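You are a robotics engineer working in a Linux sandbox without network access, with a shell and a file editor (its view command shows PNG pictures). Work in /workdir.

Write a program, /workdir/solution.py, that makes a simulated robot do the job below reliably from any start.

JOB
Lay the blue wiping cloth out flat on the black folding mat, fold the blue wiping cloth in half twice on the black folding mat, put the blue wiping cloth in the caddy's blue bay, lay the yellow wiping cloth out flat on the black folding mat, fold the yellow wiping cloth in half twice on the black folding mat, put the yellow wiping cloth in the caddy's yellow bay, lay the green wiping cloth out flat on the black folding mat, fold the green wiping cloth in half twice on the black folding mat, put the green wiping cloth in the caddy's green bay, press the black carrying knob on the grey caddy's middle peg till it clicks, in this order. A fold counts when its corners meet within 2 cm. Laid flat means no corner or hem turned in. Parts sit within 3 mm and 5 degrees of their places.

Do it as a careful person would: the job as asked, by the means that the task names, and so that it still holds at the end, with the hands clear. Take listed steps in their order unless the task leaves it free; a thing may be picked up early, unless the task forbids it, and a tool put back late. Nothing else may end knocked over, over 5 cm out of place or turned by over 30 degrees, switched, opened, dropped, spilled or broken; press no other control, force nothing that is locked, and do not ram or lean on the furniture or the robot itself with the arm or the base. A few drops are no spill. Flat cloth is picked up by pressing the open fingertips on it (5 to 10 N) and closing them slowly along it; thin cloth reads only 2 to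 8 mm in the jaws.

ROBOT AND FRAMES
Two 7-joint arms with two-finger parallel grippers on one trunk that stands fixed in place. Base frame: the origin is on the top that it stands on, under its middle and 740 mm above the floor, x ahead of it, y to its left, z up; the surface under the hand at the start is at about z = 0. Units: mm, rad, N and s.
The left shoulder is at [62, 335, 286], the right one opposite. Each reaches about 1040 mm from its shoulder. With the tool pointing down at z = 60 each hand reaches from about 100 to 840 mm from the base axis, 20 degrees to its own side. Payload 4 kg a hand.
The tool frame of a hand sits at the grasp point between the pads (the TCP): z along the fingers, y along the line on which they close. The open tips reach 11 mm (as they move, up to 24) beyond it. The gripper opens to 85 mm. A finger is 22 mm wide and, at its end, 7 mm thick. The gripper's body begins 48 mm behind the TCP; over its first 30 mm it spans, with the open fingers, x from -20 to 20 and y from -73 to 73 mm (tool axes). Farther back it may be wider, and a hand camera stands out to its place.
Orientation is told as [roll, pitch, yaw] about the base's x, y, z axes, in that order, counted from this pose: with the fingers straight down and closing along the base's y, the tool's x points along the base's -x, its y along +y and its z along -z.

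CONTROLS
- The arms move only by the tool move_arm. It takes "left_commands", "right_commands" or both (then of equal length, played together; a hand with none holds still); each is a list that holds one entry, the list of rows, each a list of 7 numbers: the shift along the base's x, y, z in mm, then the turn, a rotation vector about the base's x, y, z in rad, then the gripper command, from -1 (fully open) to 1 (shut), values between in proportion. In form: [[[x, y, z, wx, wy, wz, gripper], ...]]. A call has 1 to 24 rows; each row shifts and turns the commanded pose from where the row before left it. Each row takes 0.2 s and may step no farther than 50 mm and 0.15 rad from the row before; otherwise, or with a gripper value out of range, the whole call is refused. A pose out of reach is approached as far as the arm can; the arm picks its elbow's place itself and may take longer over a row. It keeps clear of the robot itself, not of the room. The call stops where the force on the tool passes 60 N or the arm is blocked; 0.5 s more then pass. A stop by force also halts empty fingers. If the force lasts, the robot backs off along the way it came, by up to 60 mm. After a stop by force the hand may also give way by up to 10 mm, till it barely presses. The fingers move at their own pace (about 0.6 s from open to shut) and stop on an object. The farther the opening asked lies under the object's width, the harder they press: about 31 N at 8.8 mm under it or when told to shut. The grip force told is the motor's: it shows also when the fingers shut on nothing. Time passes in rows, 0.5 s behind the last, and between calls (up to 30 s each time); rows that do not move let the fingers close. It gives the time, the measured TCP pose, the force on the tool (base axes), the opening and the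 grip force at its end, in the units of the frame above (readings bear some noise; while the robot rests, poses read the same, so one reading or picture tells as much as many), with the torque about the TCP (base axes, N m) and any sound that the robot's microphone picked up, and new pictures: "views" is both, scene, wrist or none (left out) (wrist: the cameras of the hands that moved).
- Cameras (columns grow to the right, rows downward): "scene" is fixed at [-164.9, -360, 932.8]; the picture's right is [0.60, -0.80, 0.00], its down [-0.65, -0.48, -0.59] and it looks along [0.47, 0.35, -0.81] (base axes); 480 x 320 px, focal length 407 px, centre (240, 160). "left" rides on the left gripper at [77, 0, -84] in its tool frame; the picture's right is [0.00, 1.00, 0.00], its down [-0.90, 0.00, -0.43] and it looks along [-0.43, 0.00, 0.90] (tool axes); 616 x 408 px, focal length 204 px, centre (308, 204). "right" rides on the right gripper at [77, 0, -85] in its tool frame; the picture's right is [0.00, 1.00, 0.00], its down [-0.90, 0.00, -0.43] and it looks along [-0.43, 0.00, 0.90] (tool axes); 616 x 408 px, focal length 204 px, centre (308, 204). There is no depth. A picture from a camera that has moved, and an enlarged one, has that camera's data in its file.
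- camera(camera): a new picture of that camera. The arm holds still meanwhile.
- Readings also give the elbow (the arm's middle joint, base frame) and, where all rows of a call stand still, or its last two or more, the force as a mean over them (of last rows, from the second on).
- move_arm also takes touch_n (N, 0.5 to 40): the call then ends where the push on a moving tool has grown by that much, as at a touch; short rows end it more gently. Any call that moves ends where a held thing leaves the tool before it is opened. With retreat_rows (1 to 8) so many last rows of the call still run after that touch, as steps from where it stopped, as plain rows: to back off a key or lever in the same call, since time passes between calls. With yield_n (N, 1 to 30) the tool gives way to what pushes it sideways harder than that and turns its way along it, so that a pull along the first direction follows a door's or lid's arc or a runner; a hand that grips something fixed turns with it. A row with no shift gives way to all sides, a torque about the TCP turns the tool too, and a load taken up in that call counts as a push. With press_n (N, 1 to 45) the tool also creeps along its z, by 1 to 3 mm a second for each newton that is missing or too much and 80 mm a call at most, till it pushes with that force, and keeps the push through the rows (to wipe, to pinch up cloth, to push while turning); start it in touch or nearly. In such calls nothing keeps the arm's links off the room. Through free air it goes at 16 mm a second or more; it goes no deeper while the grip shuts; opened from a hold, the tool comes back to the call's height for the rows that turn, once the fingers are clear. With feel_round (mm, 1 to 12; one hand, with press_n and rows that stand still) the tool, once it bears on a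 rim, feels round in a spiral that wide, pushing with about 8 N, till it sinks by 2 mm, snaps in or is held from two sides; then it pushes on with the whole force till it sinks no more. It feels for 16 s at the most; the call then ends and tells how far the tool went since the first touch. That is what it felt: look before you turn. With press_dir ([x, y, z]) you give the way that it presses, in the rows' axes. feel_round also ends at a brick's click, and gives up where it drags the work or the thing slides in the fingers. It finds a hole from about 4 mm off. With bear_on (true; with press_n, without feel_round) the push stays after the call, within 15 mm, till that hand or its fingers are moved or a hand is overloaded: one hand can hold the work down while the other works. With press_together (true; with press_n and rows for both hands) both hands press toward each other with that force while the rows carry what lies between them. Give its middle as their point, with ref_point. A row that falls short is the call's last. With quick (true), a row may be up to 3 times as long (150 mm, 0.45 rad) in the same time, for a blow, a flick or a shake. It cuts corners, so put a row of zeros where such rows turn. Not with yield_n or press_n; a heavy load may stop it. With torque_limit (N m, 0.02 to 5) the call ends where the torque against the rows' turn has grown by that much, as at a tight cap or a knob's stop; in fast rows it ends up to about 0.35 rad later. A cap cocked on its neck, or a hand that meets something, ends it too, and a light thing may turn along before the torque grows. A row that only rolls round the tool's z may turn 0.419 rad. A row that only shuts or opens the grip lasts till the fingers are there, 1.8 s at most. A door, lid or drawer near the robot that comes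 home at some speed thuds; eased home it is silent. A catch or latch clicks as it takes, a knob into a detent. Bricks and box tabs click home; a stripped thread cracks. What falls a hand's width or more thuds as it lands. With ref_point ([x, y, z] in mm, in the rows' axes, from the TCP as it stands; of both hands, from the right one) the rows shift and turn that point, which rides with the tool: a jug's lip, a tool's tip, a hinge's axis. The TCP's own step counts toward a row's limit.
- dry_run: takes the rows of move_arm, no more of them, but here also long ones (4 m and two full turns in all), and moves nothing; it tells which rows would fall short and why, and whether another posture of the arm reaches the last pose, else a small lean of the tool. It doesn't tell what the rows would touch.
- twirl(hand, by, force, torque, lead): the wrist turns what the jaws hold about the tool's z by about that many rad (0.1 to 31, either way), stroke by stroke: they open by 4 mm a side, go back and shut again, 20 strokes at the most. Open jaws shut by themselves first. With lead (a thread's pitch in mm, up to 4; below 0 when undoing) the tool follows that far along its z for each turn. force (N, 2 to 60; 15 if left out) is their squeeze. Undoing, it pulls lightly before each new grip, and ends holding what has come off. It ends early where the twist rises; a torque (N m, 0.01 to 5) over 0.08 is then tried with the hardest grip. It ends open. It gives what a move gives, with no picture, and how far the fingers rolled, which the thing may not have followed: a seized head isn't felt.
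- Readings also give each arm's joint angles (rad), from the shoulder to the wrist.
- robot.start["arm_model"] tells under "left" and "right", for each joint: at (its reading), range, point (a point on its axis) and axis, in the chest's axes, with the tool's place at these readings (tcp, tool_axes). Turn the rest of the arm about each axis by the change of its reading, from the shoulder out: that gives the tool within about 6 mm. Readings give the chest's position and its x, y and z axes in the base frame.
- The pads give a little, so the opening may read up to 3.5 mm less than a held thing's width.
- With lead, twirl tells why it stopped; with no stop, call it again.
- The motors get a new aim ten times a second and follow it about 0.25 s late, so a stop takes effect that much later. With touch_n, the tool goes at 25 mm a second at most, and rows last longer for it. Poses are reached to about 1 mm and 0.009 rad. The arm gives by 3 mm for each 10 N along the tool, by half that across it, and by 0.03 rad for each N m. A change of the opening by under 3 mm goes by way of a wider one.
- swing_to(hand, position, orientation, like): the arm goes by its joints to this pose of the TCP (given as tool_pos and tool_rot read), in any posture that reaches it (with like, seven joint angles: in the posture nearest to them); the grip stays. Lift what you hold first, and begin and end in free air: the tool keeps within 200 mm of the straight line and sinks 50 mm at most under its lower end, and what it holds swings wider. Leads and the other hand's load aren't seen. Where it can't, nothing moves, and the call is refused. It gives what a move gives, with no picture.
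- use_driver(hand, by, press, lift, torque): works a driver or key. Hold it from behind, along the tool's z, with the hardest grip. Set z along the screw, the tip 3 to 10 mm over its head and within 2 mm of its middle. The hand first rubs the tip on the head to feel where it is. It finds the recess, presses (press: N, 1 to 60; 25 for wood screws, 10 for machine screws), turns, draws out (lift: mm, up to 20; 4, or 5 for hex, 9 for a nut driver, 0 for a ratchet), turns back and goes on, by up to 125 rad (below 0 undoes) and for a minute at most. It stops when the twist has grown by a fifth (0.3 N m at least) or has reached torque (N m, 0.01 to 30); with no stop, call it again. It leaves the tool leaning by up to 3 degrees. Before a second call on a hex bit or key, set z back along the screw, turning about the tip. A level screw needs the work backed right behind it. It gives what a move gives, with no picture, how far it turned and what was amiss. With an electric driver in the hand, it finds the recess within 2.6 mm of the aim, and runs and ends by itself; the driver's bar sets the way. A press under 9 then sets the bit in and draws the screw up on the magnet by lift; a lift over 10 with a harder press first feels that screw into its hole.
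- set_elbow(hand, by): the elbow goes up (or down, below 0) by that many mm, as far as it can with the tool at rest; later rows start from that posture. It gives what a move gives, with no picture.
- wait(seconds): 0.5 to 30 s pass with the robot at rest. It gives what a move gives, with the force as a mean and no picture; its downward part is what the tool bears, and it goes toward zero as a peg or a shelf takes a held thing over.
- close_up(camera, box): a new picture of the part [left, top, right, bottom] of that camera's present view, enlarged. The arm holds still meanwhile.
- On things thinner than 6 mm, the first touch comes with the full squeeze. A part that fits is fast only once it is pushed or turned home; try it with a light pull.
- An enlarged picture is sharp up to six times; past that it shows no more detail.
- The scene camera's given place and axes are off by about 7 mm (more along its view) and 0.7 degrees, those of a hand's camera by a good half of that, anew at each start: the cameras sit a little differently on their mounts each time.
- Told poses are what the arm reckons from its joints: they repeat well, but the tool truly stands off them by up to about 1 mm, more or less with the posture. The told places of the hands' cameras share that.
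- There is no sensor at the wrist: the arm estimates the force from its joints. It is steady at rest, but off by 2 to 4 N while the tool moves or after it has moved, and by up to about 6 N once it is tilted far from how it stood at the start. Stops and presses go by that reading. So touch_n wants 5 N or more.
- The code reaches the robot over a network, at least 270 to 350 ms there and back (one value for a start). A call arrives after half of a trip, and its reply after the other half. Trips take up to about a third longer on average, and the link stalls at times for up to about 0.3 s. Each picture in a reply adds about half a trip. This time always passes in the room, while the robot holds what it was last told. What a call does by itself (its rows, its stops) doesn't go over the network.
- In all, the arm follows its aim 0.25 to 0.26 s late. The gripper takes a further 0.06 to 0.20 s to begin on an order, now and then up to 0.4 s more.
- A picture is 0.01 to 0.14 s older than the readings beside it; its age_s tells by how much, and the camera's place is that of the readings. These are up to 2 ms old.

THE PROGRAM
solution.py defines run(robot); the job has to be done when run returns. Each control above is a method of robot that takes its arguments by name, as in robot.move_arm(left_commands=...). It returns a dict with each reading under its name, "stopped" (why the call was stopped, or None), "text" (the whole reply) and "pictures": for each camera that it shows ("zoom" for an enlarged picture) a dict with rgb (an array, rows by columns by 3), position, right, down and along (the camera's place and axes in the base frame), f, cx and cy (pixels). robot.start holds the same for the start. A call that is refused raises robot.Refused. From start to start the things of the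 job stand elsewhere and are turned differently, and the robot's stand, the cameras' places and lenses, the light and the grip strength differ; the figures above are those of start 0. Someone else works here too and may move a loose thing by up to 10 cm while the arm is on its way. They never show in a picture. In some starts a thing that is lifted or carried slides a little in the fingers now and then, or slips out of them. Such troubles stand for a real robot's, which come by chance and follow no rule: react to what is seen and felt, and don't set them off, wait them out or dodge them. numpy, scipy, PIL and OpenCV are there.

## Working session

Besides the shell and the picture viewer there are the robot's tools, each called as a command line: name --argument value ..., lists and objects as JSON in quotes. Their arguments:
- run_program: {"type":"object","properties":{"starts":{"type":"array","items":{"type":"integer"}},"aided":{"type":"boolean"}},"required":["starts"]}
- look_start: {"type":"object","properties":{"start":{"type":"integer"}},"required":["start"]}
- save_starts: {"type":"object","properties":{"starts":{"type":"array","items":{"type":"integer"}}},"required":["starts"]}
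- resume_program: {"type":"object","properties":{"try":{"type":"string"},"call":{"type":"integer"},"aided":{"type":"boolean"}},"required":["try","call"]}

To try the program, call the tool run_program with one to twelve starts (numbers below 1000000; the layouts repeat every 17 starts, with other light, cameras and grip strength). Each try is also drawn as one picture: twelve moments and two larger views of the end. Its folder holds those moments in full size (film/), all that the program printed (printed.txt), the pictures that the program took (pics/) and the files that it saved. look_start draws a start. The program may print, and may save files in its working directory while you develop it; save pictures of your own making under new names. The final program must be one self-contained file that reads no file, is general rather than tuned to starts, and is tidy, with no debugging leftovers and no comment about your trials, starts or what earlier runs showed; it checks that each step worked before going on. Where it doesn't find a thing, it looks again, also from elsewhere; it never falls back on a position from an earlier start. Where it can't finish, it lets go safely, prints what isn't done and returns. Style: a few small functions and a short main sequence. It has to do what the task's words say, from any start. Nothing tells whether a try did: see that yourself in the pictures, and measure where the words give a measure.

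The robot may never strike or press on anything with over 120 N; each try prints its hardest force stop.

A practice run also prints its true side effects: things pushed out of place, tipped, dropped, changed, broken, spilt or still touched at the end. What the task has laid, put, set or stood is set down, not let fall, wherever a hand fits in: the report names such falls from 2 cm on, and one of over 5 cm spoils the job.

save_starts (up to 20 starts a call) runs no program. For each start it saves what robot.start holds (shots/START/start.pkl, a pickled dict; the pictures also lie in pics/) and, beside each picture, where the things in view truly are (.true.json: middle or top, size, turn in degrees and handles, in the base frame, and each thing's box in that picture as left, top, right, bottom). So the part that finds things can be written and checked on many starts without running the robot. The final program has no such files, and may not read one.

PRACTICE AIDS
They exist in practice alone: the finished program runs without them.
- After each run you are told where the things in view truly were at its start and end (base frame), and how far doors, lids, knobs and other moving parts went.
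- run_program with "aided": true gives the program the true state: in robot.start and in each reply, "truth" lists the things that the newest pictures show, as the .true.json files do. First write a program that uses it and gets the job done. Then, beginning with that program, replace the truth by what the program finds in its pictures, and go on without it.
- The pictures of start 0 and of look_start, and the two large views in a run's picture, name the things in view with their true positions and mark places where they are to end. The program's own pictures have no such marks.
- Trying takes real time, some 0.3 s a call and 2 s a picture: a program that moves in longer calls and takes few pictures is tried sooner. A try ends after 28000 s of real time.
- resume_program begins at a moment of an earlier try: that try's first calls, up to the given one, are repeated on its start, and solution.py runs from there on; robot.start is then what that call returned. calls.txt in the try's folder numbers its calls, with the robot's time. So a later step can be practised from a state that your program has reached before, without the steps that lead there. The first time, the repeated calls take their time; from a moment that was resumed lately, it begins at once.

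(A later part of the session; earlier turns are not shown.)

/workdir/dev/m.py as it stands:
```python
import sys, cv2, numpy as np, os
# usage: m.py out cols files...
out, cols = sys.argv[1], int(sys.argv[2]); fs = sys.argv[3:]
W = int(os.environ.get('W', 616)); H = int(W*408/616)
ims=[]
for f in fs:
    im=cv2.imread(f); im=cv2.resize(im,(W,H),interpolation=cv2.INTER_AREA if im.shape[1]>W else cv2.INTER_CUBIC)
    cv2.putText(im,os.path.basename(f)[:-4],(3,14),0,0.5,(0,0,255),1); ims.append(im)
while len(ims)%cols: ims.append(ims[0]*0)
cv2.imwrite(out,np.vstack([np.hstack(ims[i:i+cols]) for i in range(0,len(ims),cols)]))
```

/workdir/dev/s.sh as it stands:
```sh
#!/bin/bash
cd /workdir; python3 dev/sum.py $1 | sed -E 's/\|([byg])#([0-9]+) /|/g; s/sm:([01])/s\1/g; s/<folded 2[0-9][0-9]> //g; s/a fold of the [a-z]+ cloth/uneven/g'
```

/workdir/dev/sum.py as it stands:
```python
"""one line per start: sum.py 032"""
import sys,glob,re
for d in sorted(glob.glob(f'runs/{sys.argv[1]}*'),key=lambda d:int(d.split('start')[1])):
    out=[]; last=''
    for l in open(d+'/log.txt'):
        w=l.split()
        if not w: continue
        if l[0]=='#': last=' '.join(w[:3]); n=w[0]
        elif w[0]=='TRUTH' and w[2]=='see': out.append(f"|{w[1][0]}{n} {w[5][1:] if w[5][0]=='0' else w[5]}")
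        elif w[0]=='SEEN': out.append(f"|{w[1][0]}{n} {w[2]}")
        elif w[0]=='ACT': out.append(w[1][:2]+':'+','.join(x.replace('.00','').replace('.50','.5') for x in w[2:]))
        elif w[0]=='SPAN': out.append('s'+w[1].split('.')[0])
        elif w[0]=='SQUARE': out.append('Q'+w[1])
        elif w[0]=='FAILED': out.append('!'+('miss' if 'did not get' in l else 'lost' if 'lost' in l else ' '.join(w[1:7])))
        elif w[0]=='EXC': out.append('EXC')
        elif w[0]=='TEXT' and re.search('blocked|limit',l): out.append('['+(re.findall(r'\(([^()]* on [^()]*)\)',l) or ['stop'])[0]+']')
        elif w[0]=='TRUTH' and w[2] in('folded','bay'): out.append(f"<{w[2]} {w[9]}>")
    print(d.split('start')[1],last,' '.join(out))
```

run_program --starts '[66,67,68,69,70,71,73,74,78,79,80,81]' --aided true

```text
start 66: the program ran to its end; ended at 1188 s after 422 calls; force stops 0; side effects: none; picture: runs/104_start66/film.png
truly, at the start (base frame, mm): blue wiping cloth middle [356.0, -57.0, 18.0], its own corners [[413.0, 34.0, 3.0], [431.0, -84.0, 3.0], [382.0, -93.0, 12.0], [320.0, -31.0, 3.0]], 34% lying open; black folding mat top [360.0, -95.0, 2.0], turned -90.0 degrees; caddy's blue bay top [278.0, 165.0, 4.0], turned -90.0 degrees; yellow wiping cloth middle [276.0, -395.0, 16.0], its own corners [[226.0, -404.0, 10.0], [245.0, -495.0, 7.0], [409.0, -354.0, 2.0], [220.0, -290.0, 1.0]], 45% lying open; caddy's yellow bay top [278.0, 330.0, 4.0], turned -90.0 degrees; green wiping cloth middle [484.0, -408.0, 18.0], its own corners [[420.0, -322.0, 20.0], [528.0, -356.0, 1.0], [576.0, -426.0, 1.0], [499.0, -522.0, 6.0]], 34% lying open; caddy's green bay top [443.0, 165.0, 4.0], turned -90.0 degrees; black carrying knob middle [409.0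, 321.0, 29.0], turned 124.0 degrees; glove box middle [670.0, 140.0, 30.0], turned -93.0 degrees; grey caddy middle [360.0, 248.0, 27.0], turned -90.0 degrees; hairnet box middle [670.0, -460.0, 35.0], turned -87.0 degrees; hand paste tin middle [670.0, -260.0, 30.0], turned -90.0 degrees; swab box middle [670.0, -70.0, 23.0], turned -91.0 degrees
truly, at the end (base frame, mm): blue wiping cloth middle [276.0, 175.0, 7.0], its own corners [[337.0, 233.0, 13.0], [330.0, 231.0, 13.0], [329.0, 234.0, 5.0], [334.0, 231.0, 10.0]], 26% lying open; black folding mat top [360.0, -95.0, 2.0], turned -90.0 degrees; caddy's blue bay top [277.0, 165.0, 4.0], turned -90.0 degrees; yellow wiping cloth middle [272.0, 340.0, 7.0], its own corners [[330.0, 397.0, 11.0], [324.0, 401.0, 5.0], [329.0, 397.0, 5.0], [328.0, 395.0, 10.0]], 28% lying open; caddy's yellow bay top [277.0, 330.0, 4.0], turned -90.0 degrees; green wiping cloth middle [433.0, 164.0, 7.0], its own corners [[377.0, 224.0, 5.0], [375.0, 220.0, 5.0], [377.0, 216.0, 17.0], [377.0, 224.0, 9.0]], 27% lying open; caddy's green bay top [442.0, 165.0, 4.0], turned -90.0 degrees; black carrying knob middle [360.0, 248.0, 63.0], turned 124.0 degrees; hairnet box middle [670.0, -460.0, 35.0], turned -87.0 degrees; grey caddy middle [360.0, 248.0, 27.0], turned -90.0 degrees; hand paste tin middle [670.0, -260.0, 30.0], turned -90.0 degrees; glove box middle [670.0, 140.0, 30.0], turned -93.0 degrees

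start 67: the program ran to its end; ended at 1576 s after 585 calls; force stops 0; side effects: none; picture: runs/104_start67/film.png
truly, at the start (base frame, mm): blue wiping cloth middle [382.0, -69.0, 17.0], its own corners [[461.0, -6.0, 3.0], [442.0, -111.0, 3.0], [359.0, -199.0, 3.0], [341.0, -18.0, 3.0]], 43% lying open; black folding mat top [360.0, -95.0, 2.0], turned -90.0 degrees; caddy's blue bay top [278.0, 165.0, 4.0], turned -90.0 degrees; yellow wiping cloth middle [256.0, -346.0, 16.0], its own corners [[209.0, -352.0, 18.0], [220.0, -447.0, 1.0], [360.0, -290.0, 1.0], [189.0, -246.0, 3.0]], 41% lying open; caddy's yellow bay top [278.0, 330.0, 4.0], turned -90.0 degrees; green wiping cloth middle [494.0, -443.0, 16.0], its own corners [[365.0, -417.0, 2.0], [513.0, -388.0, 1.0], [582.0, -390.0, 1.0], [530.0, -519.0, 1.0]], 38% lying open; caddy's green bay top [443.0, 165.0, 4.0], turned -90.0 degrees; black carrying knob middle [377.0, 332.0, 29.0], turned 37.0 degrees; grey caddy middle [360.0, 248.0, 27.0], turned -90.0 degrees; glove box middle [670.0, 140.0, 30.0], turned -93.0 degrees; hand paste tin middle [670.0, -260.0, 30.0], turned -90.0 degrees; hairnet box middle [670.0, -460.0, 35.0], turned -87.0 degrees; swab box middle [670.0, -70.0, 23.0], turned -91.0 degrees
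truly, at the end (base frame, mm): blue wiping cloth middle [276.0, 178.0, 7.0], its own corners [[335.0, 235.0, 5.0], [324.0, 238.0, 19.0], [337.0, 235.0, 9.0], [336.0, 234.0, 6.0]], 27% lying open; black folding mat top [360.0, -95.0, 2.0], turned -90.0 degrees; caddy's blue bay top [277.0, 165.0, 4.0], turned -90.0 degrees; yellow wiping cloth middle [272.0, 348.0, 7.0], its own corners [[328.0, 404.0, 5.0], [330.0, 401.0, 5.0], [333.0, 406.0, 5.0], [326.0, 409.0, 7.0]], 28% lying open; caddy's yellow bay top [277.0, 330.0, 4.0], turned -90.0 degrees; green wiping cloth middle [437.0, 165.0, 8.0], its own corners [[384.0, 219.0, 12.0], [384.0, 214.0, 20.0], [377.0, 227.0, 5.0], [376.0, 224.0, 5.0]], 27% lying open; caddy's green bay top [442.0, 165.0, 4.0], turned -90.0 degrees; black carrying knob middle [360.0, 247.0, 63.0], turned 37.0 degrees; hairnet box middle [670.0, -460.0, 35.0], turned -87.0 degrees; grey caddy middle [360.0, 247.0, 27.0], turned -90.0 degrees; hand paste tin middle [670.0, -260.0, 30.0], turned -90.0 degrees; glove box middle [670.0, 140.0, 30.0], turned -93.0 degrees

start 68: the program ran to its end; ended at 1227 s after 447 calls; force stops 0; side effects: none; picture: runs/104_start68/film.png
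truly, at the start (base frame, mm): blue wiping cloth middle [311.0, -80.0, 17.0], its own corners [[380.0, 11.0, 3.0], [357.0, -106.0, 3.0], [292.0, -200.0, 23.0], [257.0, -50.0, 3.0]], 40% lying open; black folding mat top [360.0, -95.0, 2.0], turned -90.0 degrees; caddy's blue bay top [278.0, 166.0, 4.0], turned -90.0 degrees; yellow wiping cloth middle [267.0, -376.0, 16.0], its own corners [[228.0, -382.0, 1.0], [260.0, -469.0, 2.0], [338.0, -311.0, 1.0], [189.0, -277.0, 3.0]], 41% lying open; caddy's yellow bay top [278.0, 331.0, 4.0], turned -90.0 degrees; green wiping cloth middle [505.0, -386.0, 14.0], its own corners [[393.0, -314.0, 1.0], [535.0, -343.0, 1.0], [596.0, -387.0, 1.0], [523.0, -507.0, 7.0]], 40% lying open; caddy's green bay top [443.0, 166.0, 4.0], turned -90.0 degrees; black carrying knob middle [510.0, 359.0, 29.0], turned -4.0 degrees; glove box middle [670.0, 140.0, 30.0], turned -93.0 degrees; swab box middle [670.0, -70.0, 23.0], turned -91.0 degrees; grey caddy middle [360.0, 248.0, 27.0], turned -90.0 degrees; hairnet box middle [670.0, -460.0, 35.0], turned -87.0 degrees; hand paste tin middle [670.0, -260.0, 30.0], turned -90.0 degrees
truly, at the end (base frame, mm): blue wiping cloth middle [277.0, 175.0, 7.0], its own corners [[333.0, 234.0, 14.0], [332.0, 235.0, 6.0], [337.0, 232.0, 11.0], [334.0, 231.0, 14.0]], 27% lying open; black folding mat top [360.0, -95.0, 2.0], turned -90.0 degrees; caddy's blue bay top [277.0, 166.0, 4.0], turned -90.0 degrees; yellow wiping cloth middle [281.0, 346.0, 7.0], its own corners [[345.0, 398.0, 11.0], [333.0, 401.0, 10.0], [338.0, 406.0, 5.0], [340.0, 401.0, 6.0]], 26% lying open; caddy's yellow bay top [278.0, 331.0, 4.0], turned -90.0 degrees; green wiping cloth middle [435.0, 166.0, 7.0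], its own corners [[376.0, 221.0, 5.0], [379.0, 223.0, 9.0], [380.0, 227.0, 8.0], [379.0, 223.0, 5.0]], 27% lying open; caddy's green bay top [442.0, 166.0, 4.0], turned -90.0 degrees; black carrying knob middle [360.0, 248.0, 63.0], turned -4.0 degrees; hairnet box middle [670.0, -460.0, 35.0], turned -87.0 degrees; grey caddy middle [360.0, 248.0, 27.0], turned -90.0 degrees; hand paste tin middle [670.0, -260.0, 30.0], turned -90.0 degrees; glove box middle [670.0, 140.0, 30.0], turned -93.0 degrees

start 69: the program ran to its end; ended at 1032 s after 358 calls; force stops 0; side effects: none; picture: runs/104_start69/film.png
truly, at the start (base frame, mm): blue wiping cloth middle [320.0, -89.0, 16.0], its own corners [[371.0, 7.0, 3.0], [373.0, -112.0, 3.0], [341.0, -197.0, 3.0], [272.0, -44.0, 3.0]], 39% lying open; black folding mat top [360.0, -95.0, 2.0], turned -90.0 degrees; caddy's blue bay top [278.0, 165.0, 4.0], turned -90.0 degrees; yellow wiping cloth middle [267.0, -334.0, 15.0], its own corners [[207.0, -348.0, 19.0], [225.0, -423.0, 1.0], [404.0, -295.0, 3.0], [227.0, -215.0, 5.0]], 47% lying open; caddy's yellow bay top [278.0, 330.0, 4.0], turned -90.0 degrees; green wiping cloth middle [524.0, -372.0, 15.0], its own corners [[413.0, -299.0, 1.0], [554.0, -318.0, 1.0], [620.0, -348.0, 1.0], [540.0, -496.0, 4.0]], 41% lying open; caddy's green bay top [443.0, 165.0, 4.0], turned -90.0 degrees; black carrying knob middle [480.0, 316.0, 29.0], turned -41.0 degrees; hairnet box middle [670.0, -460.0, 35.0], turned -87.0 degrees; hand paste tin middle [670.0, -260.0, 30.0], turned -90.0 degrees; grey caddy middle [360.0, 248.0, 27.0], turned -90.0 degrees; glove box middle [670.0, 140.0, 30.0], turned -93.0 degrees; swab box middle [670.0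, -70.0, 23.0], turned -91.0 degrees
truly, at the end (base frame, mm): blue wiping cloth middle [277.0, 173.0, 7.0], its own corners [[336.0, 231.0, 5.0], [330.0, 234.0, 5.0], [332.0, 233.0, 14.0], [333.0, 231.0, 14.0]], 26% lying open; black folding mat top [360.0, -95.0, 2.0], turned -90.0 degrees; caddy's blue bay top [278.0, 165.0, 4.0], turned -90.0 degrees; yellow wiping cloth middle [276.0, 338.0, 7.0], its own corners [[334.0, 398.0, 10.0], [323.0, 398.0, 9.0], [329.0, 398.0, 5.0], [334.0, 396.0, 7.0]], 26% lying open; caddy's yellow bay top [278.0, 330.0, 4.0], turned -90.0 degrees; green wiping cloth middle [434.0, 163.0, 7.0], its own corners [[372.0, 216.0, 5.0], [374.0, 213.0, 13.0], [375.0, 221.0, 14.0], [379.0, 222.0, 5.0]], 27% lying open; caddy's green bay top [443.0, 165.0, 4.0], turned -90.0 degrees; black carrying knob middle [360.0, 247.0, 63.0], turned -41.0 degrees; hairnet box middle [670.0, -460.0, 35.0], turned -87.0 degrees; grey caddy middle [360.0, 247.0, 27.0], turned -90.0 degrees; hand paste tin middle [670.0, -260.0, 30.0], turned -90.0 degrees; glove box middle [670.0, 140.0, 30.0], turned -93.0 degrees

start 70: the program ran to its end; ended at 1708 s after 627 calls; force stops 0; side effects: none; picture: runs/104_start70/film.png
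truly, at the start (base frame, mm): blue wiping cloth middle [280.0, -46.0, 16.0], its own corners [[321.0, 49.0, 3.0], [348.0, -71.0, 3.0], [271.0, -175.0, 3.0], [228.0, -1.0, 3.0]], 44% lying open; black folding mat top [310.0, -95.0, 2.0], turned -90.0 degrees; caddy's blue bay top [228.0, 165.0, 4.0], turned -90.0 degrees; yellow wiping cloth middle [206.0, -341.0, 14.0], its own corners [[164.0, -367.0, 1.0], [208.0, -448.0, 1.0], [286.0, -234.0, 3.0], [117.0, -258.0, 1.0]], 42% lying open; caddy's yellow bay top [228.0, 330.0, 4.0], turned -90.0 degrees; green wiping cloth middle [438.0, -369.0, 21.0], its own corners [[358.0, -324.0, 1.0], [479.0, -340.0, 1.0], [525.0, -390.0, 1.0], [451.0, -471.0, 9.0]], 28% lying open; caddy's green bay top [393.0, 165.0, 4.0], turned -90.0 degrees; black carrying knob middle [403.0, 284.0, 29.0], turned 61.0 degrees; glove box middle [620.0, 140.0, 30.0], turned -93.0 degrees; swab box middle [620.0, -70.0, 23.0], turned -91.0 degrees; hand paste tin middle [620.0, -260.0, 30.0], turned -90.0 degrees; hairnet box middle [620.0, -460.0, 35.0], turned -87.0 degrees; grey caddy middle [310.0, 248.0, 27.0], turned -90.0 degrees
truly, at the end (base frame, mm): blue wiping cloth middle [226.0, 174.0, 7.0], its own corners [[290.0, 227.0, 7.0], [285.0, 227.0, 6.0], [282.0, 230.0, 8.0], [284.0, 228.0, 7.0]], 27% lying open; black folding mat top [310.0, -95.0, 2.0], turned -90.0 degrees; caddy's blue bay top [227.0, 165.0, 4.0], turned -90.0 degrees; yellow wiping cloth middle [335.0, -85.0, 4.0], its own corners [[459.0, 39.0, 7.0], [456.0, -204.0, 3.0], [214.0, -206.0, 9.0], [231.0, 16.0, 11.0]], 99% lying open; caddy's yellow bay top [227.0, 330.0, 4.0], turned -90.0 degrees; green wiping cloth middle [438.0, -369.0, 21.0], its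 own corners [[358.0, -324.0, 1.0], [479.0, -340.0, 1.0], [525.0, -390.0, 1.0], [451.0, -471.0, 9.0]], 28% lying open; caddy's green bay top [392.0, 165.0, 4.0], turned -90.0 degrees; black carrying knob middle [403.0, 284.0, 29.0], turned 61.0 degrees; grey caddy middle [310.0, 248.0, 27.0], turned -90.0 degrees; glove box middle [620.0, 140.0, 30.0], turned -93.0 degrees; swab box middle [620.0, -70.0, 23.0], turned -91.0 degrees; hand paste tin middle [620.0, -260.0, 30.0], turned -90.0 degrees

start 71: the program ran to its end; ended at 1671 s after 639 calls; force stops 0; side effects: none; picture: runs/104_start71/film.png
truly, at the start (base frame, mm): blue wiping cloth middle [322.0, -119.0, 16.0], its own corners [[384.0, -26.0, 3.0], [365.0, -140.0, 3.0], [355.0, -238.0, 11.0], [269.0, -97.0, 3.0]], 41% lying open; black folding mat top [360.0, -95.0, 2.0], turned -90.0 degrees; caddy's blue bay top [278.0, 165.0, 4.0], turned -90.0 degrees; yellow wiping cloth middle [280.0, -384.0, 17.0], its own corners [[225.0, -385.0, 19.0], [236.0, -473.0, 1.0], [383.0, -318.0, 1.0], [223.0, -278.0, 1.0]], 41% lying open; caddy's yellow bay top [278.0, 330.0, 4.0], turned -90.0 degrees; green wiping cloth middle [486.0, -381.0, 21.0], its own corners [[454.0, -296.0, 1.0], [549.0, -347.0, 1.0], [562.0, -432.0, 1.0], [461.0, -483.0, 9.0]], 29% lying open; caddy's green bay top [443.0, 165.0, 4.0], turned -90.0 degrees; black carrying knob middle [442.0, 233.0, 29.0], turned 84.0 degrees; grey caddy middle [360.0, 248.0, 27.0], turned -90.0 degrees; glove box middle [670.0, 140.0, 30.0], turned -93.0 degrees; hairnet box middle [670.0, -460.0, 35.0], turned -87.0 degrees; hand paste tin middle [670.0, -260.0, 30.0], turned -90.0 degrees; swab box middle [670.0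, -70.0, 23.0], turned -91.0 degrees
truly, at the end (base frame, mm): blue wiping cloth middle [276.0, 175.0, 8.0], its own corners [[329.0, 228.0, 23.0], [334.0, 229.0, 13.0], [338.0, 227.0, 5.0], [331.0, 229.0, 5.0]], 27% lying open; black folding mat top [360.0, -95.0, 2.0], turned -90.0 degrees; caddy's blue bay top [278.0, 165.0, 4.0], turned -90.0 degrees; yellow wiping cloth middle [274.0, 343.0, 7.0], its own corners [[328.0, 403.0, 6.0], [332.0, 401.0, 8.0], [329.0, 402.0, 9.0], [325.0, 404.0, 5.0]], 27% lying open; caddy's yellow bay top [278.0, 330.0, 4.0], turned -90.0 degrees; green wiping cloth middle [442.0, 165.0, 7.0], its own corners [[387.0, 227.0, 6.0], [382.0, 222.0, 11.0], [380.0, 216.0, 13.0], [386.0, 219.0, 6.0]], 26% lying open; caddy's green bay top [443.0, 165.0, 4.0], turned -90.0 degrees; black carrying knob middle [442.0, 233.0, 29.0], turned 85.0 degrees; grey caddy middle [360.0, 248.0, 27.0], turned -90.0 degrees; hairnet box middle [670.0, -460.0, 35.0], turned -87.0 degrees; hand paste tin middle [670.0, -260.0, 30.0], turned -90.0 degrees; glove box middle [670.0, 140.0, 30.0], turned -93.0 degrees
Stopped: the knob could not be picked up. Not done: pressing the knob on.

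start 73: the program ran to its end; ended at 1735 s after 648 calls; force stops 0; side effects: none; picture: runs/104_start73/film.png
truly, at the start (base frame, mm): blue wiping cloth middle [339.0, -49.0, 17.0], its own corners [[345.0, 41.0, 3.0], [382.0, -77.0, 3.0], [373.0, -162.0, 11.0], [297.0, -19.0, 4.0]], 42% lying open; black folding mat top [360.0, -95.0, 2.0], turned -90.0 degrees; caddy's blue bay top [278.0, 165.0, 4.0], turned -90.0 degrees; yellow wiping cloth middle [246.0, -372.0, 23.0], its own corners [[181.0, -368.0, 5.0], [192.0, -438.0, 6.0], [364.0, -379.0, 1.0], [238.0, -269.0, 1.0]], 33% lying open; caddy's yellow bay top [278.0, 330.0, 4.0], turned -90.0 degrees; green wiping cloth middle [506.0, -396.0, 17.0], its own corners [[432.0, -331.0, 23.0], [527.0, -343.0, 1.0], [599.0, -369.0, 1.0], [562.0, -504.0, 7.0]], 36% lying open; caddy's green bay top [443.0, 165.0, 4.0], turned -90.0 degrees; black carrying knob middle [405.0, 313.0, 29.0], turned -152.0 degrees; grey caddy middle [360.0, 248.0, 27.0], turned -90.0 degrees; glove box middle [670.0, 140.0, 30.0], turned -93.0 degrees; hairnet box middle [670.0, -460.0, 35.0], turned -87.0 degrees; hand paste tin middle [670.0, -260.0, 30.0], turned -90.0 degrees; swab box middle [670.0, -70.0, 23.0], turned -91.0 degrees
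truly, at the end (base frame, mm): blue wiping cloth middle [276.0, 176.0, 7.0], its own corners [[338.0, 233.0, 13.0], [335.0, 232.0, 6.0], [335.0, 232.0, 5.0], [328.0, 235.0, 9.0]], 27% lying open; black folding mat top [360.0, -95.0, 2.0], turned -90.0 degrees; caddy's blue bay top [278.0, 165.0, 4.0], turned -90.0 degrees; yellow wiping cloth middle [346.0, -102.0, 5.0], its own corners [[243.0, 28.0, 6.0], [461.0, -7.0, 15.0], [453.0, -230.0, 13.0], [235.0, -197.0, 21.0]], 93% lying open; caddy's yellow bay top [278.0, 330.0, 4.0], turned -90.0 degrees; green wiping cloth middle [506.0, -396.0, 17.0], its own corners [[432.0, -331.0, 23.0], [527.0, -343.0, 1.0], [599.0, -369.0, 1.0], [562.0, -504.0, 7.0]], 36% lying open; caddy's green bay top [443.0, 165.0, 4.0], turned -90.0 degrees; black carrying knob middle [405.0, 313.0, 29.0], turned -152.0 degrees; grey caddy middle [360.0, 248.0, 27.0], turned -90.0 degrees; glove box middle [670.0, 140.0, 30.0], turned -93.0 degrees; swab box middle [670.0, -70.0, 23.0], turned -91.0 degrees

start 74: the program ran to its end; ended at 1734 s after 597 calls; force stops 0; side effects: none; picture: runs/104_start74/film.png
truly, at the start (base frame, mm): blue wiping cloth middle [374.0, -57.0, 20.0], its own corners [[415.0, 31.0, 3.0], [406.0, -72.0, 3.0], [375.0, -175.0, 3.0], [318.0, -11.0, 22.0]], 32% lying open; black folding mat top [360.0, -95.0, 2.0], turned -90.0 degrees; caddy's blue bay top [278.0, 165.0, 4.0], turned -90.0 degrees; yellow wiping cloth middle [275.0, -389.0, 15.0], its own corners [[225.0, -398.0, 25.0], [237.0, -458.0, 1.0], [407.0, -368.0, 4.0], [226.0, -275.0, 5.0]], 43% lying open; caddy's yellow bay top [278.0, 330.0, 4.0], turned -90.0 degrees; green wiping cloth middle [492.0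, -421.0, 14.0], its own corners [[391.0, -338.0, 1.0], [535.0, -395.0, 1.0], [592.0, -435.0, 1.0], [520.0, -530.0, 7.0]], 40% lying open; caddy's green bay top [443.0, 165.0, 4.0], turned -90.0 degrees; black carrying knob middle [474.0, 357.0, 29.0], turned -14.0 degrees; glove box middle [670.0, 140.0, 30.0], turned -93.0 degrees; grey caddy middle [360.0, 248.0, 27.0], turned -90.0 degrees; swab box middle [670.0, -70.0, 23.0], turned -91.0 degrees; hairnet box middle [670.0, -460.0, 35.0], turned -87.0 degrees; hand paste tin middle [670.0, -260.0, 30.0], turned -90.0 degrees
truly, at the end (base frame, mm): blue wiping cloth middle [274.0, 176.0, 7.0], its own corners [[335.0, 233.0, 6.0], [330.0, 234.0, 5.0], [326.0, 233.0, 13.0], [330.0, 234.0, 9.0]], 27% lying open; black folding mat top [360.0, -95.0, 2.0], turned -90.0 degrees; caddy's blue bay top [278.0, 165.0, 4.0], turned -90.0 degrees; yellow wiping cloth middle [393.0, -296.0, 19.0], its own corners [[411.0, -213.0, 8.0], [339.0, -348.0, 3.0], [367.0, -390.0, 9.0], [357.0, -305.0, 2.0]], 23% lying open; caddy's yellow bay top [278.0, 330.0, 4.0], turned -90.0 degrees; green wiping cloth middle [380.0, -484.0, 16.0], its own corners [[381.0, -383.0, 1.0], [310.0, -483.0, 1.0], [370.0, -464.0, 2.0], [405.0, -465.0, 16.0]], 21% lying open; caddy's green bay top [443.0, 165.0, 4.0], turned -90.0 degrees; black carrying knob middle [474.0, 357.0, 29.0], turned -14.0 degrees; grey caddy middle [360.0, 248.0, 27.0], turned -90.0 degrees; glove box middle [670.0, 140.0, 30.0], turned -93.0 degrees; swab box middle [670.0, -70.0, 23.0], turned -91.0 degrees

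start 78: the program ran to its end; ended at 1786 s after 643 calls; force stops 0; side effects: none; picture: runs/104_start78/film.png
truly, at the start (base frame, mm): blue wiping cloth middle [326.0, -63.0, 16.0], its own corners [[389.0, 8.0, 3.0], [378.0, -103.0, 3.0], [307.0, -188.0, 3.0], [291.0, -23.0, 5.0]], 41% lying open; black folding mat top [360.0, -95.0, 2.0], turned -90.0 degrees; caddy's blue bay top [278.0, 165.0, 4.0], turned -90.0 degrees; yellow wiping cloth middle [253.0, -357.0, 15.0], its own corners [[184.0, -376.0, 25.0], [223.0, -452.0, 1.0], [373.0, -290.0, 2.0], [204.0, -260.0, 1.0]], 42% lying open; caddy's yellow bay top [278.0, 330.0, 4.0], turned -90.0 degrees; green wiping cloth middle [505.0, -365.0, 17.0], its own corners [[393.0, -302.0, 1.0], [545.0, -318.0, 1.0], [592.0, -353.0, 1.0], [546.0, -483.0, 1.0]], 39% lying open; caddy's green bay top [443.0, 165.0, 4.0], turned -90.0 degrees; black carrying knob middle [480.0, 354.0, 29.0], turned 91.0 degrees; hand paste tin middle [670.0, -260.0, 30.0], turned -90.0 degrees; hairnet box middle [670.0, -460.0, 35.0], turned -87.0 degrees; grey caddy middle [360.0, 248.0, 27.0], turned -90.0 degrees; glove box middle [670.0, 140.0, 30.0], turned -93.0 degrees; swab box middle [670.0, -70.0, 23.0], turned -91.0 degrees
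truly, at the end (base frame, mm): blue wiping cloth middle [280.0, 180.0, 7.0], its own corners [[341.0, 235.0, 5.0], [329.0, 239.0, 5.0], [335.0, 238.0, 9.0], [339.0, 237.0, 9.0]], 27% lying open; black folding mat top [360.0, -95.0, 2.0], turned -90.0 degrees; caddy's blue bay top [278.0, 165.0, 4.0], turned -90.0 degrees; yellow wiping cloth middle [348.0, -28.0, 5.0], its own corners [[293.0, 35.0, 8.0], [292.0, 24.0, 8.0], [293.0, 27.0, 3.0], [291.0, 31.0, 3.0]], 27% lying open; caddy's yellow bay top [278.0, 330.0, 4.0], turned -90.0 degrees; green wiping cloth middle [505.0, -365.0, 17.0], its own corners [[394.0, -300.0, 1.0], [545.0, -318.0, 1.0], [592.0, -353.0, 1.0], [546.0, -483.0, 1.0]], 39% lying open; caddy's green bay top [443.0, 165.0, 4.0], turned -90.0 degrees; black carrying knob middle [480.0, 354.0, 29.0], turned 91.0 degrees; grey caddy middle [360.0, 248.0, 27.0], turned -90.0 degrees; swab box middle [670.0, -70.0, 23.0], turned -91.0 degrees; glove box middle [670.0, 140.0, 30.0], turned -93.0 degrees

start 79: the program ran to its end; ended at 1016 s after 355 calls; force stops 0; side effects: none; picture: runs/104_start79/film.png
truly, at the start (base frame, mm): blue wiping cloth middle [344.0, -61.0, 17.0], its own corners [[392.0, 33.0, 3.0], [395.0, -99.0, 4.0], [367.0, -183.0, 7.0], [296.0, -14.0, 3.0]], 40% lying open; black folding mat top [360.0, -95.0, 2.0], turned -90.0 degrees; caddy's blue bay top [278.0, 165.0, 4.0], turned -90.0 degrees; yellow wiping cloth middle [272.0, -370.0, 14.0], its own corners [[187.0, -371.0, 1.0], [208.0, -444.0, 1.0], [371.0, -325.0, 1.0], [228.0, -249.0, 5.0]], 46% lying open; caddy's yellow bay top [278.0, 330.0, 4.0], turned -90.0 degrees; green wiping cloth middle [501.0, -436.0, 15.0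], its own corners [[388.0, -363.0, 1.0], [531.0, -388.0, 1.0], [592.0, -434.0, 1.0], [510.0, -556.0, 7.0]], 39% lying open; caddy's green bay top [443.0, 165.0, 4.0], turned -90.0 degrees; black carrying knob middle [423.0, 280.0, 29.0], turned -14.0 degrees; hairnet box middle [670.0, -460.0, 35.0], turned -87.0 degrees; glove box middle [670.0, 140.0, 30.0], turned -93.0 degrees; hand paste tin middle [670.0, -260.0, 30.0], turned -90.0 degrees; swab box middle [670.0, -70.0, 23.0], turned -91.0 degrees; grey caddy middle [360.0, 248.0, 27.0], turned -90.0 degrees
truly, at the end (base frame, mm): blue wiping cloth middle [276.0, 175.0, 7.0], its own corners [[336.0, 232.0, 7.0], [333.0, 233.0, 6.0], [327.0, 232.0, 11.0], [336.0, 229.0, 14.0]], 26% lying open; black folding mat top [360.0, -95.0, 2.0], turned -90.0 degrees; caddy's blue bay top [277.0, 164.0, 4.0], turned -90.0 degrees; yellow wiping cloth middle [279.0, 346.0, 7.0], its own corners [[342.0, 391.0, 8.0], [333.0, 395.0, 11.0], [335.0, 407.0, 5.0], [337.0, 406.0, 5.0]], 28% lying open; caddy's yellow bay top [277.0, 329.0, 4.0], turned -90.0 degrees; green wiping cloth middle [433.0, 164.0, 7.0], its own corners [[375.0, 224.0, 9.0], [374.0, 217.0, 6.0], [378.0, 221.0, 14.0], [380.0, 226.0, 10.0]], 27% lying open; caddy's green bay top [442.0, 164.0, 4.0], turned -90.0 degrees; black carrying knob middle [360.0, 246.0, 63.0], turned -14.0 degrees; hairnet box middle [670.0, -460.0, 35.0], turned -87.0 degrees; grey caddy middle [360.0, 246.0, 27.0], turned -90.0 degrees; hand paste tin middle [670.0, -260.0, 30.0], turned -90.0 degrees; glove box middle [670.0, 140.0, 30.0], turned -93.0 degrees

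start 80: the program ran to its end; ended at 1746 s after 649 calls; force stops 0; side effects: none; picture: runs/104_start80/film.png
truly, at the start (base frame, mm): blue wiping cloth middle [322.0, -119.0, 16.0], its own corners [[384.0, -26.0, 3.0], [365.0, -140.0, 3.0], [355.0, -238.0, 11.0], [269.0, -97.0, 3.0]], 41% lying open; black folding mat top [360.0, -95.0, 2.0], turned -90.0 degrees; caddy's blue bay top [278.0, 165.0, 4.0], turned -90.0 degrees; yellow wiping cloth middle [283.0, -373.0, 12.0], its own corners [[241.0, -398.0, 8.0], [246.0, -473.0, 1.0], [379.0, -304.0, 1.0], [217.0, -260.0, 4.0]], 47% lying open; caddy's yellow bay top [278.0, 330.0, 4.0], turned -90.0 degrees; green wiping cloth middle [507.0, -407.0, 16.0], its own corners [[395.0, -330.0, 1.0], [545.0, -373.0, 1.0], [611.0, -416.0, 1.0], [503.0, -520.0, 6.0]], 39% lying open; caddy's green bay top [443.0, 165.0, 4.0], turned -90.0 degrees; black carrying knob middle [417.0, 306.0, 29.0], turned 75.0 degrees; hand paste tin middle [670.0, -260.0, 30.0], turned -90.0 degrees; hairnet box middle [670.0, -460.0, 35.0], turned -87.0 degrees; grey caddy middle [360.0, 248.0, 27.0], turned -90.0 degrees; glove box middle [670.0, 140.0, 30.0], turned -93.0 degrees; swab box middle [670.0, -70.0, 23.0], turned -91.0 degrees
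truly, at the end (base frame, mm): blue wiping cloth middle [373.0, -97.0, 5.0], its own corners [[481.0, 32.0, 3.0], [464.0, -194.0, 3.0], [266.0, -232.0, 4.0], [269.0, -4.0, 20.0]], 92% lying open; black folding mat top [360.0, -95.0, 2.0], turned -90.0 degrees; caddy's blue bay top [278.0, 165.0, 4.0], turned -90.0 degrees; yellow wiping cloth middle [283.0, -373.0, 12.0], its own corners [[241.0, -398.0, 8.0], [246.0, -473.0, 1.0], [379.0, -304.0, 1.0], [217.0, -260.0, 4.0]], 47% lying open; caddy's yellow bay top [278.0, 330.0, 4.0], turned -90.0 degrees; green wiping cloth middle [507.0, -407.0, 16.0], its own corners [[395.0, -330.0, 1.0], [545.0, -373.0, 1.0], [611.0, -416.0, 1.0], [503.0, -520.0, 6.0]], 39% lying open; caddy's green bay top [443.0, 165.0, 4.0], turned -90.0 degrees; black carrying knob middle [417.0, 306.0, 29.0], turned 75.0 degrees; grey caddy middle [360.0, 248.0, 27.0], turned -90.0 degrees; glove box middle [670.0, 140.0, 30.0], turned -93.0 degrees; swab box middle [670.0, -70.0, 23.0], turned -91.0 degrees

start 81: the program ran to its end; ended at 1704 s after 618 calls; force stops 0; side effects: none; picture: runs/104_start81/film.png
truly, at the start (base frame, mm): blue wiping cloth middle [366.0, -52.0, 18.0], its own corners [[398.0, 32.0, 3.0], [431.0, -91.0, 3.0], [403.0, -107.0, 13.0], [326.0, -14.0, 3.0]], 33% lying open; black folding mat top [360.0, -95.0, 2.0], turned -90.0 degrees; caddy's blue bay top [278.0, 165.0, 4.0], turned -90.0 degrees; yellow wiping cloth middle [261.0, -361.0, 15.0], its own corners [[202.0, -364.0, 15.0], [218.0, -454.0, 1.0], [342.0, -287.0, 1.0], [216.0, -246.0, 4.0]], 41% lying open; caddy's yellow bay top [278.0, 330.0, 4.0], turned -90.0 degrees; green wiping cloth middle [476.0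, -349.0, 14.0], its own corners [[403.0, -265.0, 5.0], [513.0, -309.0, 1.0], [572.0, -333.0, 1.0], [498.0, -465.0, 6.0]], 37% lying open; caddy's green bay top [443.0, 165.0, 4.0], turned -90.0 degrees; black carrying knob middle [493.0, 373.0, 29.0], turned -53.0 degrees; grey caddy middle [360.0, 248.0, 27.0], turned -90.0 degrees; glove box middle [670.0, 140.0, 30.0], turned -93.0 degrees; hairnet box middle [670.0, -460.0, 35.0], turned -87.0 degrees; hand paste tin middle [670.0, -260.0, 30.0], turned -90.0 degrees; swab box middle [670.0, -70.0, 23.0], turned -91.0 degrees
truly, at the end (base frame, mm): blue wiping cloth middle [277.0, 180.0, 7.0], its own corners [[330.0, 238.0, 10.0], [336.0, 235.0, 11.0], [339.0, 233.0, 5.0], [334.0, 235.0, 5.0]], 27% lying open; black folding mat top [360.0, -95.0, 2.0], turned -90.0 degrees; caddy's blue bay top [277.0, 166.0, 4.0], turned -90.0 degrees; yellow wiping cloth middle [276.0, 340.0, 8.0], its own corners [[328.0, 397.0, 18.0], [330.0, 398.0, 8.0], [336.0, 399.0, 5.0], [321.0, 402.0, 5.0]], 27% lying open; caddy's yellow bay top [277.0, 331.0, 4.0], turned -90.0 degrees; green wiping cloth middle [431.0, 164.0, 7.0], its own corners [[376.0, 226.0, 9.0], [374.0, 222.0, 8.0], [373.0, 220.0, 9.0], [376.0, 223.0, 10.0]], 27% lying open; caddy's green bay top [442.0, 165.0, 4.0], turned -90.0 degrees; black carrying knob middle [360.0, 248.0, 63.0], turned -53.0 degrees; hairnet box middle [670.0, -460.0, 35.0], turned -87.0 degrees; grey caddy middle [360.0, 248.0, 27.0], turned -90.0 degrees; hand paste tin middle [670.0, -260.0, 30.0], turned -90.0 degrees; glove box middle [670.0, 140.0, 30.0], turned -93.0 degrees
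```

```bash
cd /workdir; dev/s.sh 104 | sed -E 's/ li: / /g; s/ Q/Q/g; s/ \|/|/g' | grep -E "^(70|71|73|74|78|80)"; grep -n -E "KNOB|spot|disc" runs/104_start71/log.txt | tail -32 | cut -c1-60 | tr '\n' ' '
```

```text
70 #627 [2595] t=1706.8|.44 s201|.61 s192|.94Q3 s0|.97 s204|.96Q2 s202|.94Q2 s0|.99Q3 un:0,11,0|.99Q3 s0|.99Q3 to:0,14,0|.99Q3 s0|1.00Q4 s1|1.00Q4 fo:2 <folded 10> st:y <bay 8>|.42 dr:|.65 s202|.85Q2 s196|.85Q4 s190|.94Q4 s0|.98Q3 sp:6,0.06|.98Q3 to:1,12,1|.98Q4 s1|.99Q4 fo:2 <folded 10> st:y <bay 13> !the yellow cloth does not lie|.34 s195|.51 s193|.89Q2 s1|.95Q4 s0|.96Q4 fo:2 <folded 10> st:y <bay 21> !the yellow cloth does not lie|.24 dr:|.34 s251|.70 s179|.88Q2 s209|.95Q3 to:1,13,1|.96Q3 s1|.98Q3 un:1,12,1|.97Q3 s1|.99
71 #639 [2634] t=1671.3|.41 s264|.39 s149|.67 s206|.96Q3 s194|.95Q2 s1|.98Q2 to:3,6,1|.98Q3 s0|.98Q4 fo:2 <folded 8> st:y <bay 9>|.41 dr:|.65 !miss|.71 !miss|.72 fr:|.35 s194|.83 s201|.95Q3 s0|1.00Q4 fo:2 <folded 8> st:y <bay 7>|.32 dr:|.33 s264|.43 s173|.41 s135|.47 s221|.93Q4 s0|.98Q4 fo:2 <folded 17> st:x !miss <folded 17> !uneven|.27 dr:|.24 dr:|.30 s240|.37 s187|.88Q2 s191|.95Q4 s1|.98Q3 sp:6,0.04|.97Q4 fo:2 <folded 9> st:x <bay 13>
73 #648 [2578] t=1733.9|.42 s264|.36 s173|.47 s187|.82Q4 s199|.96Q3 s0|.95Q4 sp:8,0.04|.98Q4 s1|1.00Q4 fo:2 <folded 11> st:y <bay 10>|.33 dr:|.33 s183|.58 s150|.89Q4 s191|.94 s211|.95Q4 s0|.98Q4 s1|.99Q4 s0|.99Q4 s204|.86Q3 s0|.84Q4 s1|.85Q4 s0|.83Q4 s204|.82Q3 s205|.95 s186|.94Q2 s174|.91Q3 to:1,18,1|.91Q2 s1|.96Q2 s192|.92 s193 !the yellow cloth would not lie|.80Q3 s1|.81Q3 s193|.90Q2 s198|.93Q4 fo:2 !the second fold of the yellow|.26 s147 !lost|.23 dr:|.21 dr:|.40 s128|.64 s191|.86Q4 s1|.96Q2 to:1,11,1|.96Q2 to:3,7,1|.96Q2 s1|.97Q3 un:1,11,1|.93Q2 un:3,4,0|.95Q2 s1|.95Q2 s199|.93
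74 #597 [3129] t=1733.1|.32 s192|.55 s120|.72Q3 s204|.98Q4 s0|1.00Q4 fo:2 <folded 5> st:y <bay 9>|.43 dr:|.60 cl:|.37 s203|.90Q4 cl:|.71 s198|.96Q4 s0|.99Q4 cl:|.56 s174|.92Q3 cl:|.27 dr:|.30 cl:|.27 dr:|.39 s175|.43 cl:|.49 s197|.77 cl:|.63 s190|.87Q4 s198|.84Q3 cl:|.61 s203 !the yellow cloth would not lie|.89Q4 s0|.95Q4 fo:2 !the second fold of the yellow|.31 cl:|.34 s142|.32 cl:|.38 s140|.34 cl:|.24 dr:|.33 cl:|.29 s137|.62 cl:|.53 s157|.60 cl:|.57 s181|.78Q4 cl:|.23
78 #643 [2992] t=1785.2|.41 s215|.69 s193|.94Q2 s182|.92Q4 s196|.96Q3 s1|.98Q4 s0|1.00Q4 fo:2 !the second fold of the blue|.27 dr:|.18 dr:|.17 dr:|.26 s171|.25 s150|.34 s254|.57 s157|.87Q2 s195|.91Q3 s190|.89Q2 to:0,14,1|.90Q2 s0|.91Q2 s192|.93Q2 s178|.91Q2 s190|.93Q3 s1|.94Q2 s192|.92Q2 s191|.93Q2 s178|.91Q2 s1|.96Q2 s190 !the blue cloth would not lie|.92Q2 s0|.97Q3 to:2,12,1|.96Q3 s0|.97Q3 s201|.92Q4 s0|.95Q4 s1|.97Q4 s0|1.00Q4 fo:2 <folded 14> st:y <bay 12>|.42 dr:|.56 s126|.58 !lost|.71 s203|.91Q4 s1|.99Q4 fo:2 !the second fold of the yellow|.27
80 #649 [2473] t=1745.6|.41 s264|.43 s175|.88Q3 s205|.92Q3 to:2,15,1|.94Q3 s1|.99Q4 fo:2 <folded 13> !uneven|.27 dr:|.26 dr:|.23 dr:|.30 s254|.38 s160|.63 s190|.89Q2 s1|.92Q3 un:3,9,0|.92Q3 s1|.94Q3 to:3,11,0|.94Q3 s1|.96Q3 s201|.94Q2 to:2,12,1|.94Q3 s0|.98Q3 s193|.94Q3 s200|.84Q3 s178|.90Q2 s201|.92Q2 s1|.92Q3 sp:8,0.07 !the blue cloth would not lie|.94Q3 s1|.96Q3 s203|.93Q2 s190|.91Q2 s214|.93Q2 to:2,15,1|.95Q3 s0|.96Q3 to:0,17,0|.95Q3 s0|.96Q3 s199|.91Q3 s208|.92Q1 s191|.95Q3 s1|.98Q3 to:1,14,1|.98Q3 s1|.97Q3 s201|.88Q2 to:1,15,1|.88Q2 s0|.94Q3 sp:5,0.04|.96Q3 s1|.98Q3 un:1,12,0 !the blue cloth would not lie|.97Q3 s1|.98Q3 s200|.91Q1 s205|.95Q1 s201|.92
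436:   spot 1.97 437:   disc 0.78 440:   spot 1.29 441:   disc 0.24 444:   spot 2.03 445:   disc 0.69 448:   spot 1.71 449:   disc 0.63 662:   spot 1.73 663:   disc 0.66 683:   spot 1.77 684:   disc 0.61 865:   spot 1.73 866:   disc 0.62 910:   spot 1.72 911:   disc 0.62 912:   KNOB [381,382] 921:   spot 1.84 922:   disc 0.56 925:   spot 1.80 926:   disc 0.60 927:   KNOB [381,383] 936:   spot 1.84 937:   disc 0.56 940:   spot 1.75 941:   disc 0.61 942:   KNOB [381,383] 951:   spot 1.80 952:   disc 0.56 955:   spot 1.71 956:   disc 0.62 957:   KNOB [381,383] 
```

```bash
cd /workdir; python3 dev/t10.py 104 | sed -E 's/ c=[0-9]+ u=[0-9]+ l=[0-9]+//; s/ op0\.[0-9]+//; s/st\[[0-9,]+\]$//' | cut -c1-170; for s in 73 74 78; do grep -B7 "went too far" runs/104_start$s/log.txt | grep -E "END|OVER|TRUTH.* end" | cut -c1-110; done
```

```text
66 #116 b f1=8 g1.9 c1.9 ov[4,12] [130,129] 0.96 #159 f2=12(2,6) st[4,4] | y g1.9 c2.2 BAY 8/11 z15 st[6,3] [129,131] 0.96 [-3,6] 
66 #231 y f1=9 g1.9 c2.2 ov[5,10] [132,130] 0.97 #272 f2=9(3,5) st[7,4] | y g1.9 c2.2 BAY 7/9 z19 st[8,3] [132,133] 0.95 [-4,4] 
66 #346 g f1=9 g1.9 c2.2 ov[1,6] [128,127] 0.96 #387 f2=12(1,-0) st[4,5] | x g1.9 c2.2 BAY 9/15 z17 st[0,3] [128,123] 0.98 [-6,-4] 
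67 #70 b f1=7 g2.0 c2.4 ov[0,9] [130,128] 0.97 #113 f2=17(-5,-4) st[5,11] | y g2.0 c2.8 BAY 13/18 z20 st[10,4] [125,138] 0.95 [-3,9] 
67 #214 y f1=10 g2.0 c2.0 ov[1,10] [134,133] 0.95 #255 f2=11(-6,2) st[4,10] | y g2.4 c2.4 BAY 8/9 z15 st[8,21] [130,140] 0.96 [-3,8] 
67 #379 g f1=12 g2.0 c2.0 ov[-1,28] !een cloth went too far
67 #509 g f1=8 g2.0 c2.0 ov[1,10] [128,125] 0.96 #550 f2=16(-4,-6) st[3,8] | x g2.0 c2.8 BAY 14/21 z21 st[4,10] [126,124] 0.96 [-4,1] 
68 #150 b f1=9 g2.0 c2.0 ov[2,3] [129,126] 0.96 #193 f2=7(-0,0) st[3,4] | y g2.3 c2.3 BAY 5/9 z18 st[4,4] [125,130] 0.97 [-2,6] 
68 #261 y f1=8 g2.0 c2.3 ov[2,12] [128,130] 0.97 #302 f2=12(-1,0) st[4,12] | y g2.0 c2.7 BAY 12/12 z17 st[11,11] [128,136] 0.94 [4,7] 
68 #372 g f1=3 g2.0 c2.0 ov[4,9] [130,127] 0.95 #413 f2=8(2,6) st[4,3] | x g2.0 c2.7 BAY 8/9 z22 st[0,3] [126,125] 0.96 [-4,-1] 
69 #68 b f1=6 g1.8 c2.1 ov[6,9] [130,129] 0.95 #111 f2=12(4,8) st[5,4] | y g2.4 c2.4 BAY 5/10 z18 st[4,20] [128,130] 0.95 [-3,5] 
69 #165 y f1=8 g2.1 c2.1 ov[2,10] [129,131] 0.95 #206 f2=10(-1,-1) st[3,9] | y g0.7 c2.4 BAY 11/11 z15 st[11,18] [131,130] 0.94 [-5,4] 
69 #283 g f1=6 g2.1 c2.1 ov[2,12] [128,128] 0.96 #324 f2=11(-2,-2) st[3,7] | x g1.8 c2.4 BAY 11/14 z16 st[0,7] [128,127] 0.96 [-6,-4] 
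70 #153 b f1=9 g1.9 c1.9 ov[-1,1] [131,127] 0.97 #196 f2=10(-6,-2) st[3,4] | y g1.6 c2.5 BAY 8/9 z21 st[8,12] [126,131] 0.95 [1,6] 
70 #304 y f1=10 g1.9 c1.9 ov[3,12] [128,134] 0.95 #345 f2=13(2,3) st[4,11] | y g1.6 c2.5 BAY 13/17 z20 st[15,23] [132,131] 0.95 [-5,4] st[15,23] ! lie folded in its bay
70 #442 y f1=9 g1.9 c1.9 ov[0,6] [132,131] 0.95 #483 f2=17(6,0) st[10,9] | y g1.9 c2.5 BAY 21/23 z22 st[10,25] [133,135] 0.91 [-2,6] ! lie folded in its bay
71 #113 b f1=12 g2.0 c2.0 ov[-3,7] [134,126] 0.95 #156 f2=19(-2,2) st[4,4] | y g2.0 c2.4 BAY 9/20 z23 st[4,3] [126,131] 0.96 [-3,4] 
71 #257 y f1=9 g1.6 c2.0 ov[3,9] [131,127] 0.95 #306 f2=9(3,8) st[4,4] | y g1.6 c2.4 BAY 7/8 z20 st[8,18] [130,134] 0.95 [-5,6] 
71 #409 g f1=14 g2.0 c2.0 ov[4,10] [130,127] 0.93 #450 f2=18(6,6) st[8,10] | x g0.0 !s did not get the fold #462 f2=17(6,6) st[8,13] ! green cloth is uneven
71 #543 g f1=16 g2.0 c2.0 ov[-2,5] [129,126] 0.97 #584 f2=12(-5,-3) st[3,4] | x g1.6 c2.4 BAY 13/15 z19 st[0,5] [128,124] 0.94 [2,0] 
73 #115 b f1=8 g2.0 c2.0 ov[2,10] [129,129] 0.96 #158 f2=12(-4,0) st[3,10] | y g1.7 c2.4 BAY 10/11 z23 st[9,4] [127,134] 0.95 [-2,7] 
73 #466 y f1=31 g2.0 c2.0 ov[-1,26] !low cloth went too far
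74 #85 b f1=5 g1.9 c1.9 ov[2,8] [129,128] 0.97 #128 f2=7(0,0) st[4,4] | y g1.9 c2.4 BAY 9/11 z16 st[8,7] [127,131] 0.98 [-4,6] 
74 #401 y f1=34 g1.9 c1.9 ov[-24,33] !low cloth went too far
78 #104 b f1=6 g1.5 c1.9 ov[-1,17] !lue cloth went too far
78 #477 b f1=12 g1.5 c1.9 ov[-1,13] [131,127] 0.97 #520 f2=15(-5,8) st[3,4] | y g2.3 c2.3 BAY 12/13 z17 st[3,12] [127,135] 0.96 [-1,8] 
78 #605 y f1=8 g1.5 c1.9 ov[3,17] !low cloth went too far
79 #67 b f1=7 g2.0 c2.0 ov[6,9] [130,128] 0.95 #110 f2=8(4,2) st[4,4] | y g2.3 c2.3 BAY 9/10 z17 st[6,5] [125,131] 0.97 [-2,6] 
79 #165 y f1=18 g1.6 c2.0 ov[3,6] [128,128] 0.97 #206 f2=10(0,0) st[3,5] | y g2.0 c2.9 BAY 17/18 z20 st[7,10] [127,140] 0.95 [1,9] 
79 #280 g f1=15 g2.0 c2.0 ov[4,11] [129,130] 0.95 #321 f2=15(6,8) st[5,4] | x g2.0 c2.3 BAY 10/12 z15 st[0,7] [127,127] 0.96 [-6,0] 
80 #91 b f1=16 g1.9 c1.9 ov[-7,-1] [138,130] 0.93 #134 f2=16(-12,-4) !e blue cloth is uneven
81 #152 b f1=8 g2.0 c2.0 ov[0,7] [133,128] 0.96 #196 f2=10(-6,-2) st[4,4] | y g2.4 c2.4 BAY 11/12 z16 st[4,14] [125,138] 0.95 [-1,8] 
81 #263 y f1=7 g2.0 c2.0 ov[0,11] [129,129] 0.97 #324 f2=9(-1,-2) st[3,9] | y g1.5 c2.4 BAY 8/9 z25 st[6,4] [130,148] 0.92 [-1,9] ! lie folded in its bay
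81 #418 y f1=9 g2.0 c2.0 ov[1,7] [130,127] 0.96 #460 f2=14(2,0) st[4,3] | y g2.4 c2.4 BAY 14/16 z19 st[5,3] [130,131] 0.95 [-5,6] 
81 #541 g f1=6 g2.0 c2.0 ov[0,7] [126,126] 0.98 #583 f2=5(-2,-2) st[3,4] | x g2.4 c2.4 BAY 6/7 z14 st[0,4] [128,124] 0.98 [-6,-3] 
   TRUTH yellow end [[304,3,37],[317,6,5],[296,22,20],[301,2,30]] open 0.27 top 37 spread 26 c [351,-34,7] t 1
   OVER [-1,26]
   TRUTH yellow end [[301,36,29],[314,17,7],[292,39,12],[299,29,26]] open 0.26 top 29 spread 31 c [347,-24,7] 
   TRUTH yellow end [[300,40,4],[292,54,50],[324,13,55],[302,38,3]] open 0.26 top 56 spread 52 c [348,-3,12] t
   OVER [-24,33]
   TRUTH yellow end [[299,39,3],[277,69,12],[338,18,22],[301,38,3]] open 0.31 top 32 spread 79 c [347,0,7] t 1
   TRUTH blue end [[302,40,3],[305,21,34],[298,30,36],[301,37,3]] open 0.24 top 36 spread 19 c [352,-16,8] t 3
   OVER [-1,17]
   TRUTH blue end [[302,40,3],[299,44,13],[299,54,4],[298,39,3]] open 0.27 top 22 spread 15 c [352,-15,6] t 38
   TRUTH yellow end [[293,21,29],[294,13,27],[293,25,3],[290,29,3]] open 0.26 top 31 spread 16 c [348,-30,6] t
   OVER [3,17]
   TRUTH yellow end [[293,35,8],[292,24,8],[293,27,3],[291,31,3]] open 0.27 top 19 spread 11 c [348,-28,5] t 1
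```

```bash
cd /workdir; W=290 python3 dev/m.py v/a.png 6 $(ls runs/104_start71/c*_bay.jpg | head -4) $(ls runs/104_start74/c*yellow_see.jpg | head -14)
```

```text
(no output)
```

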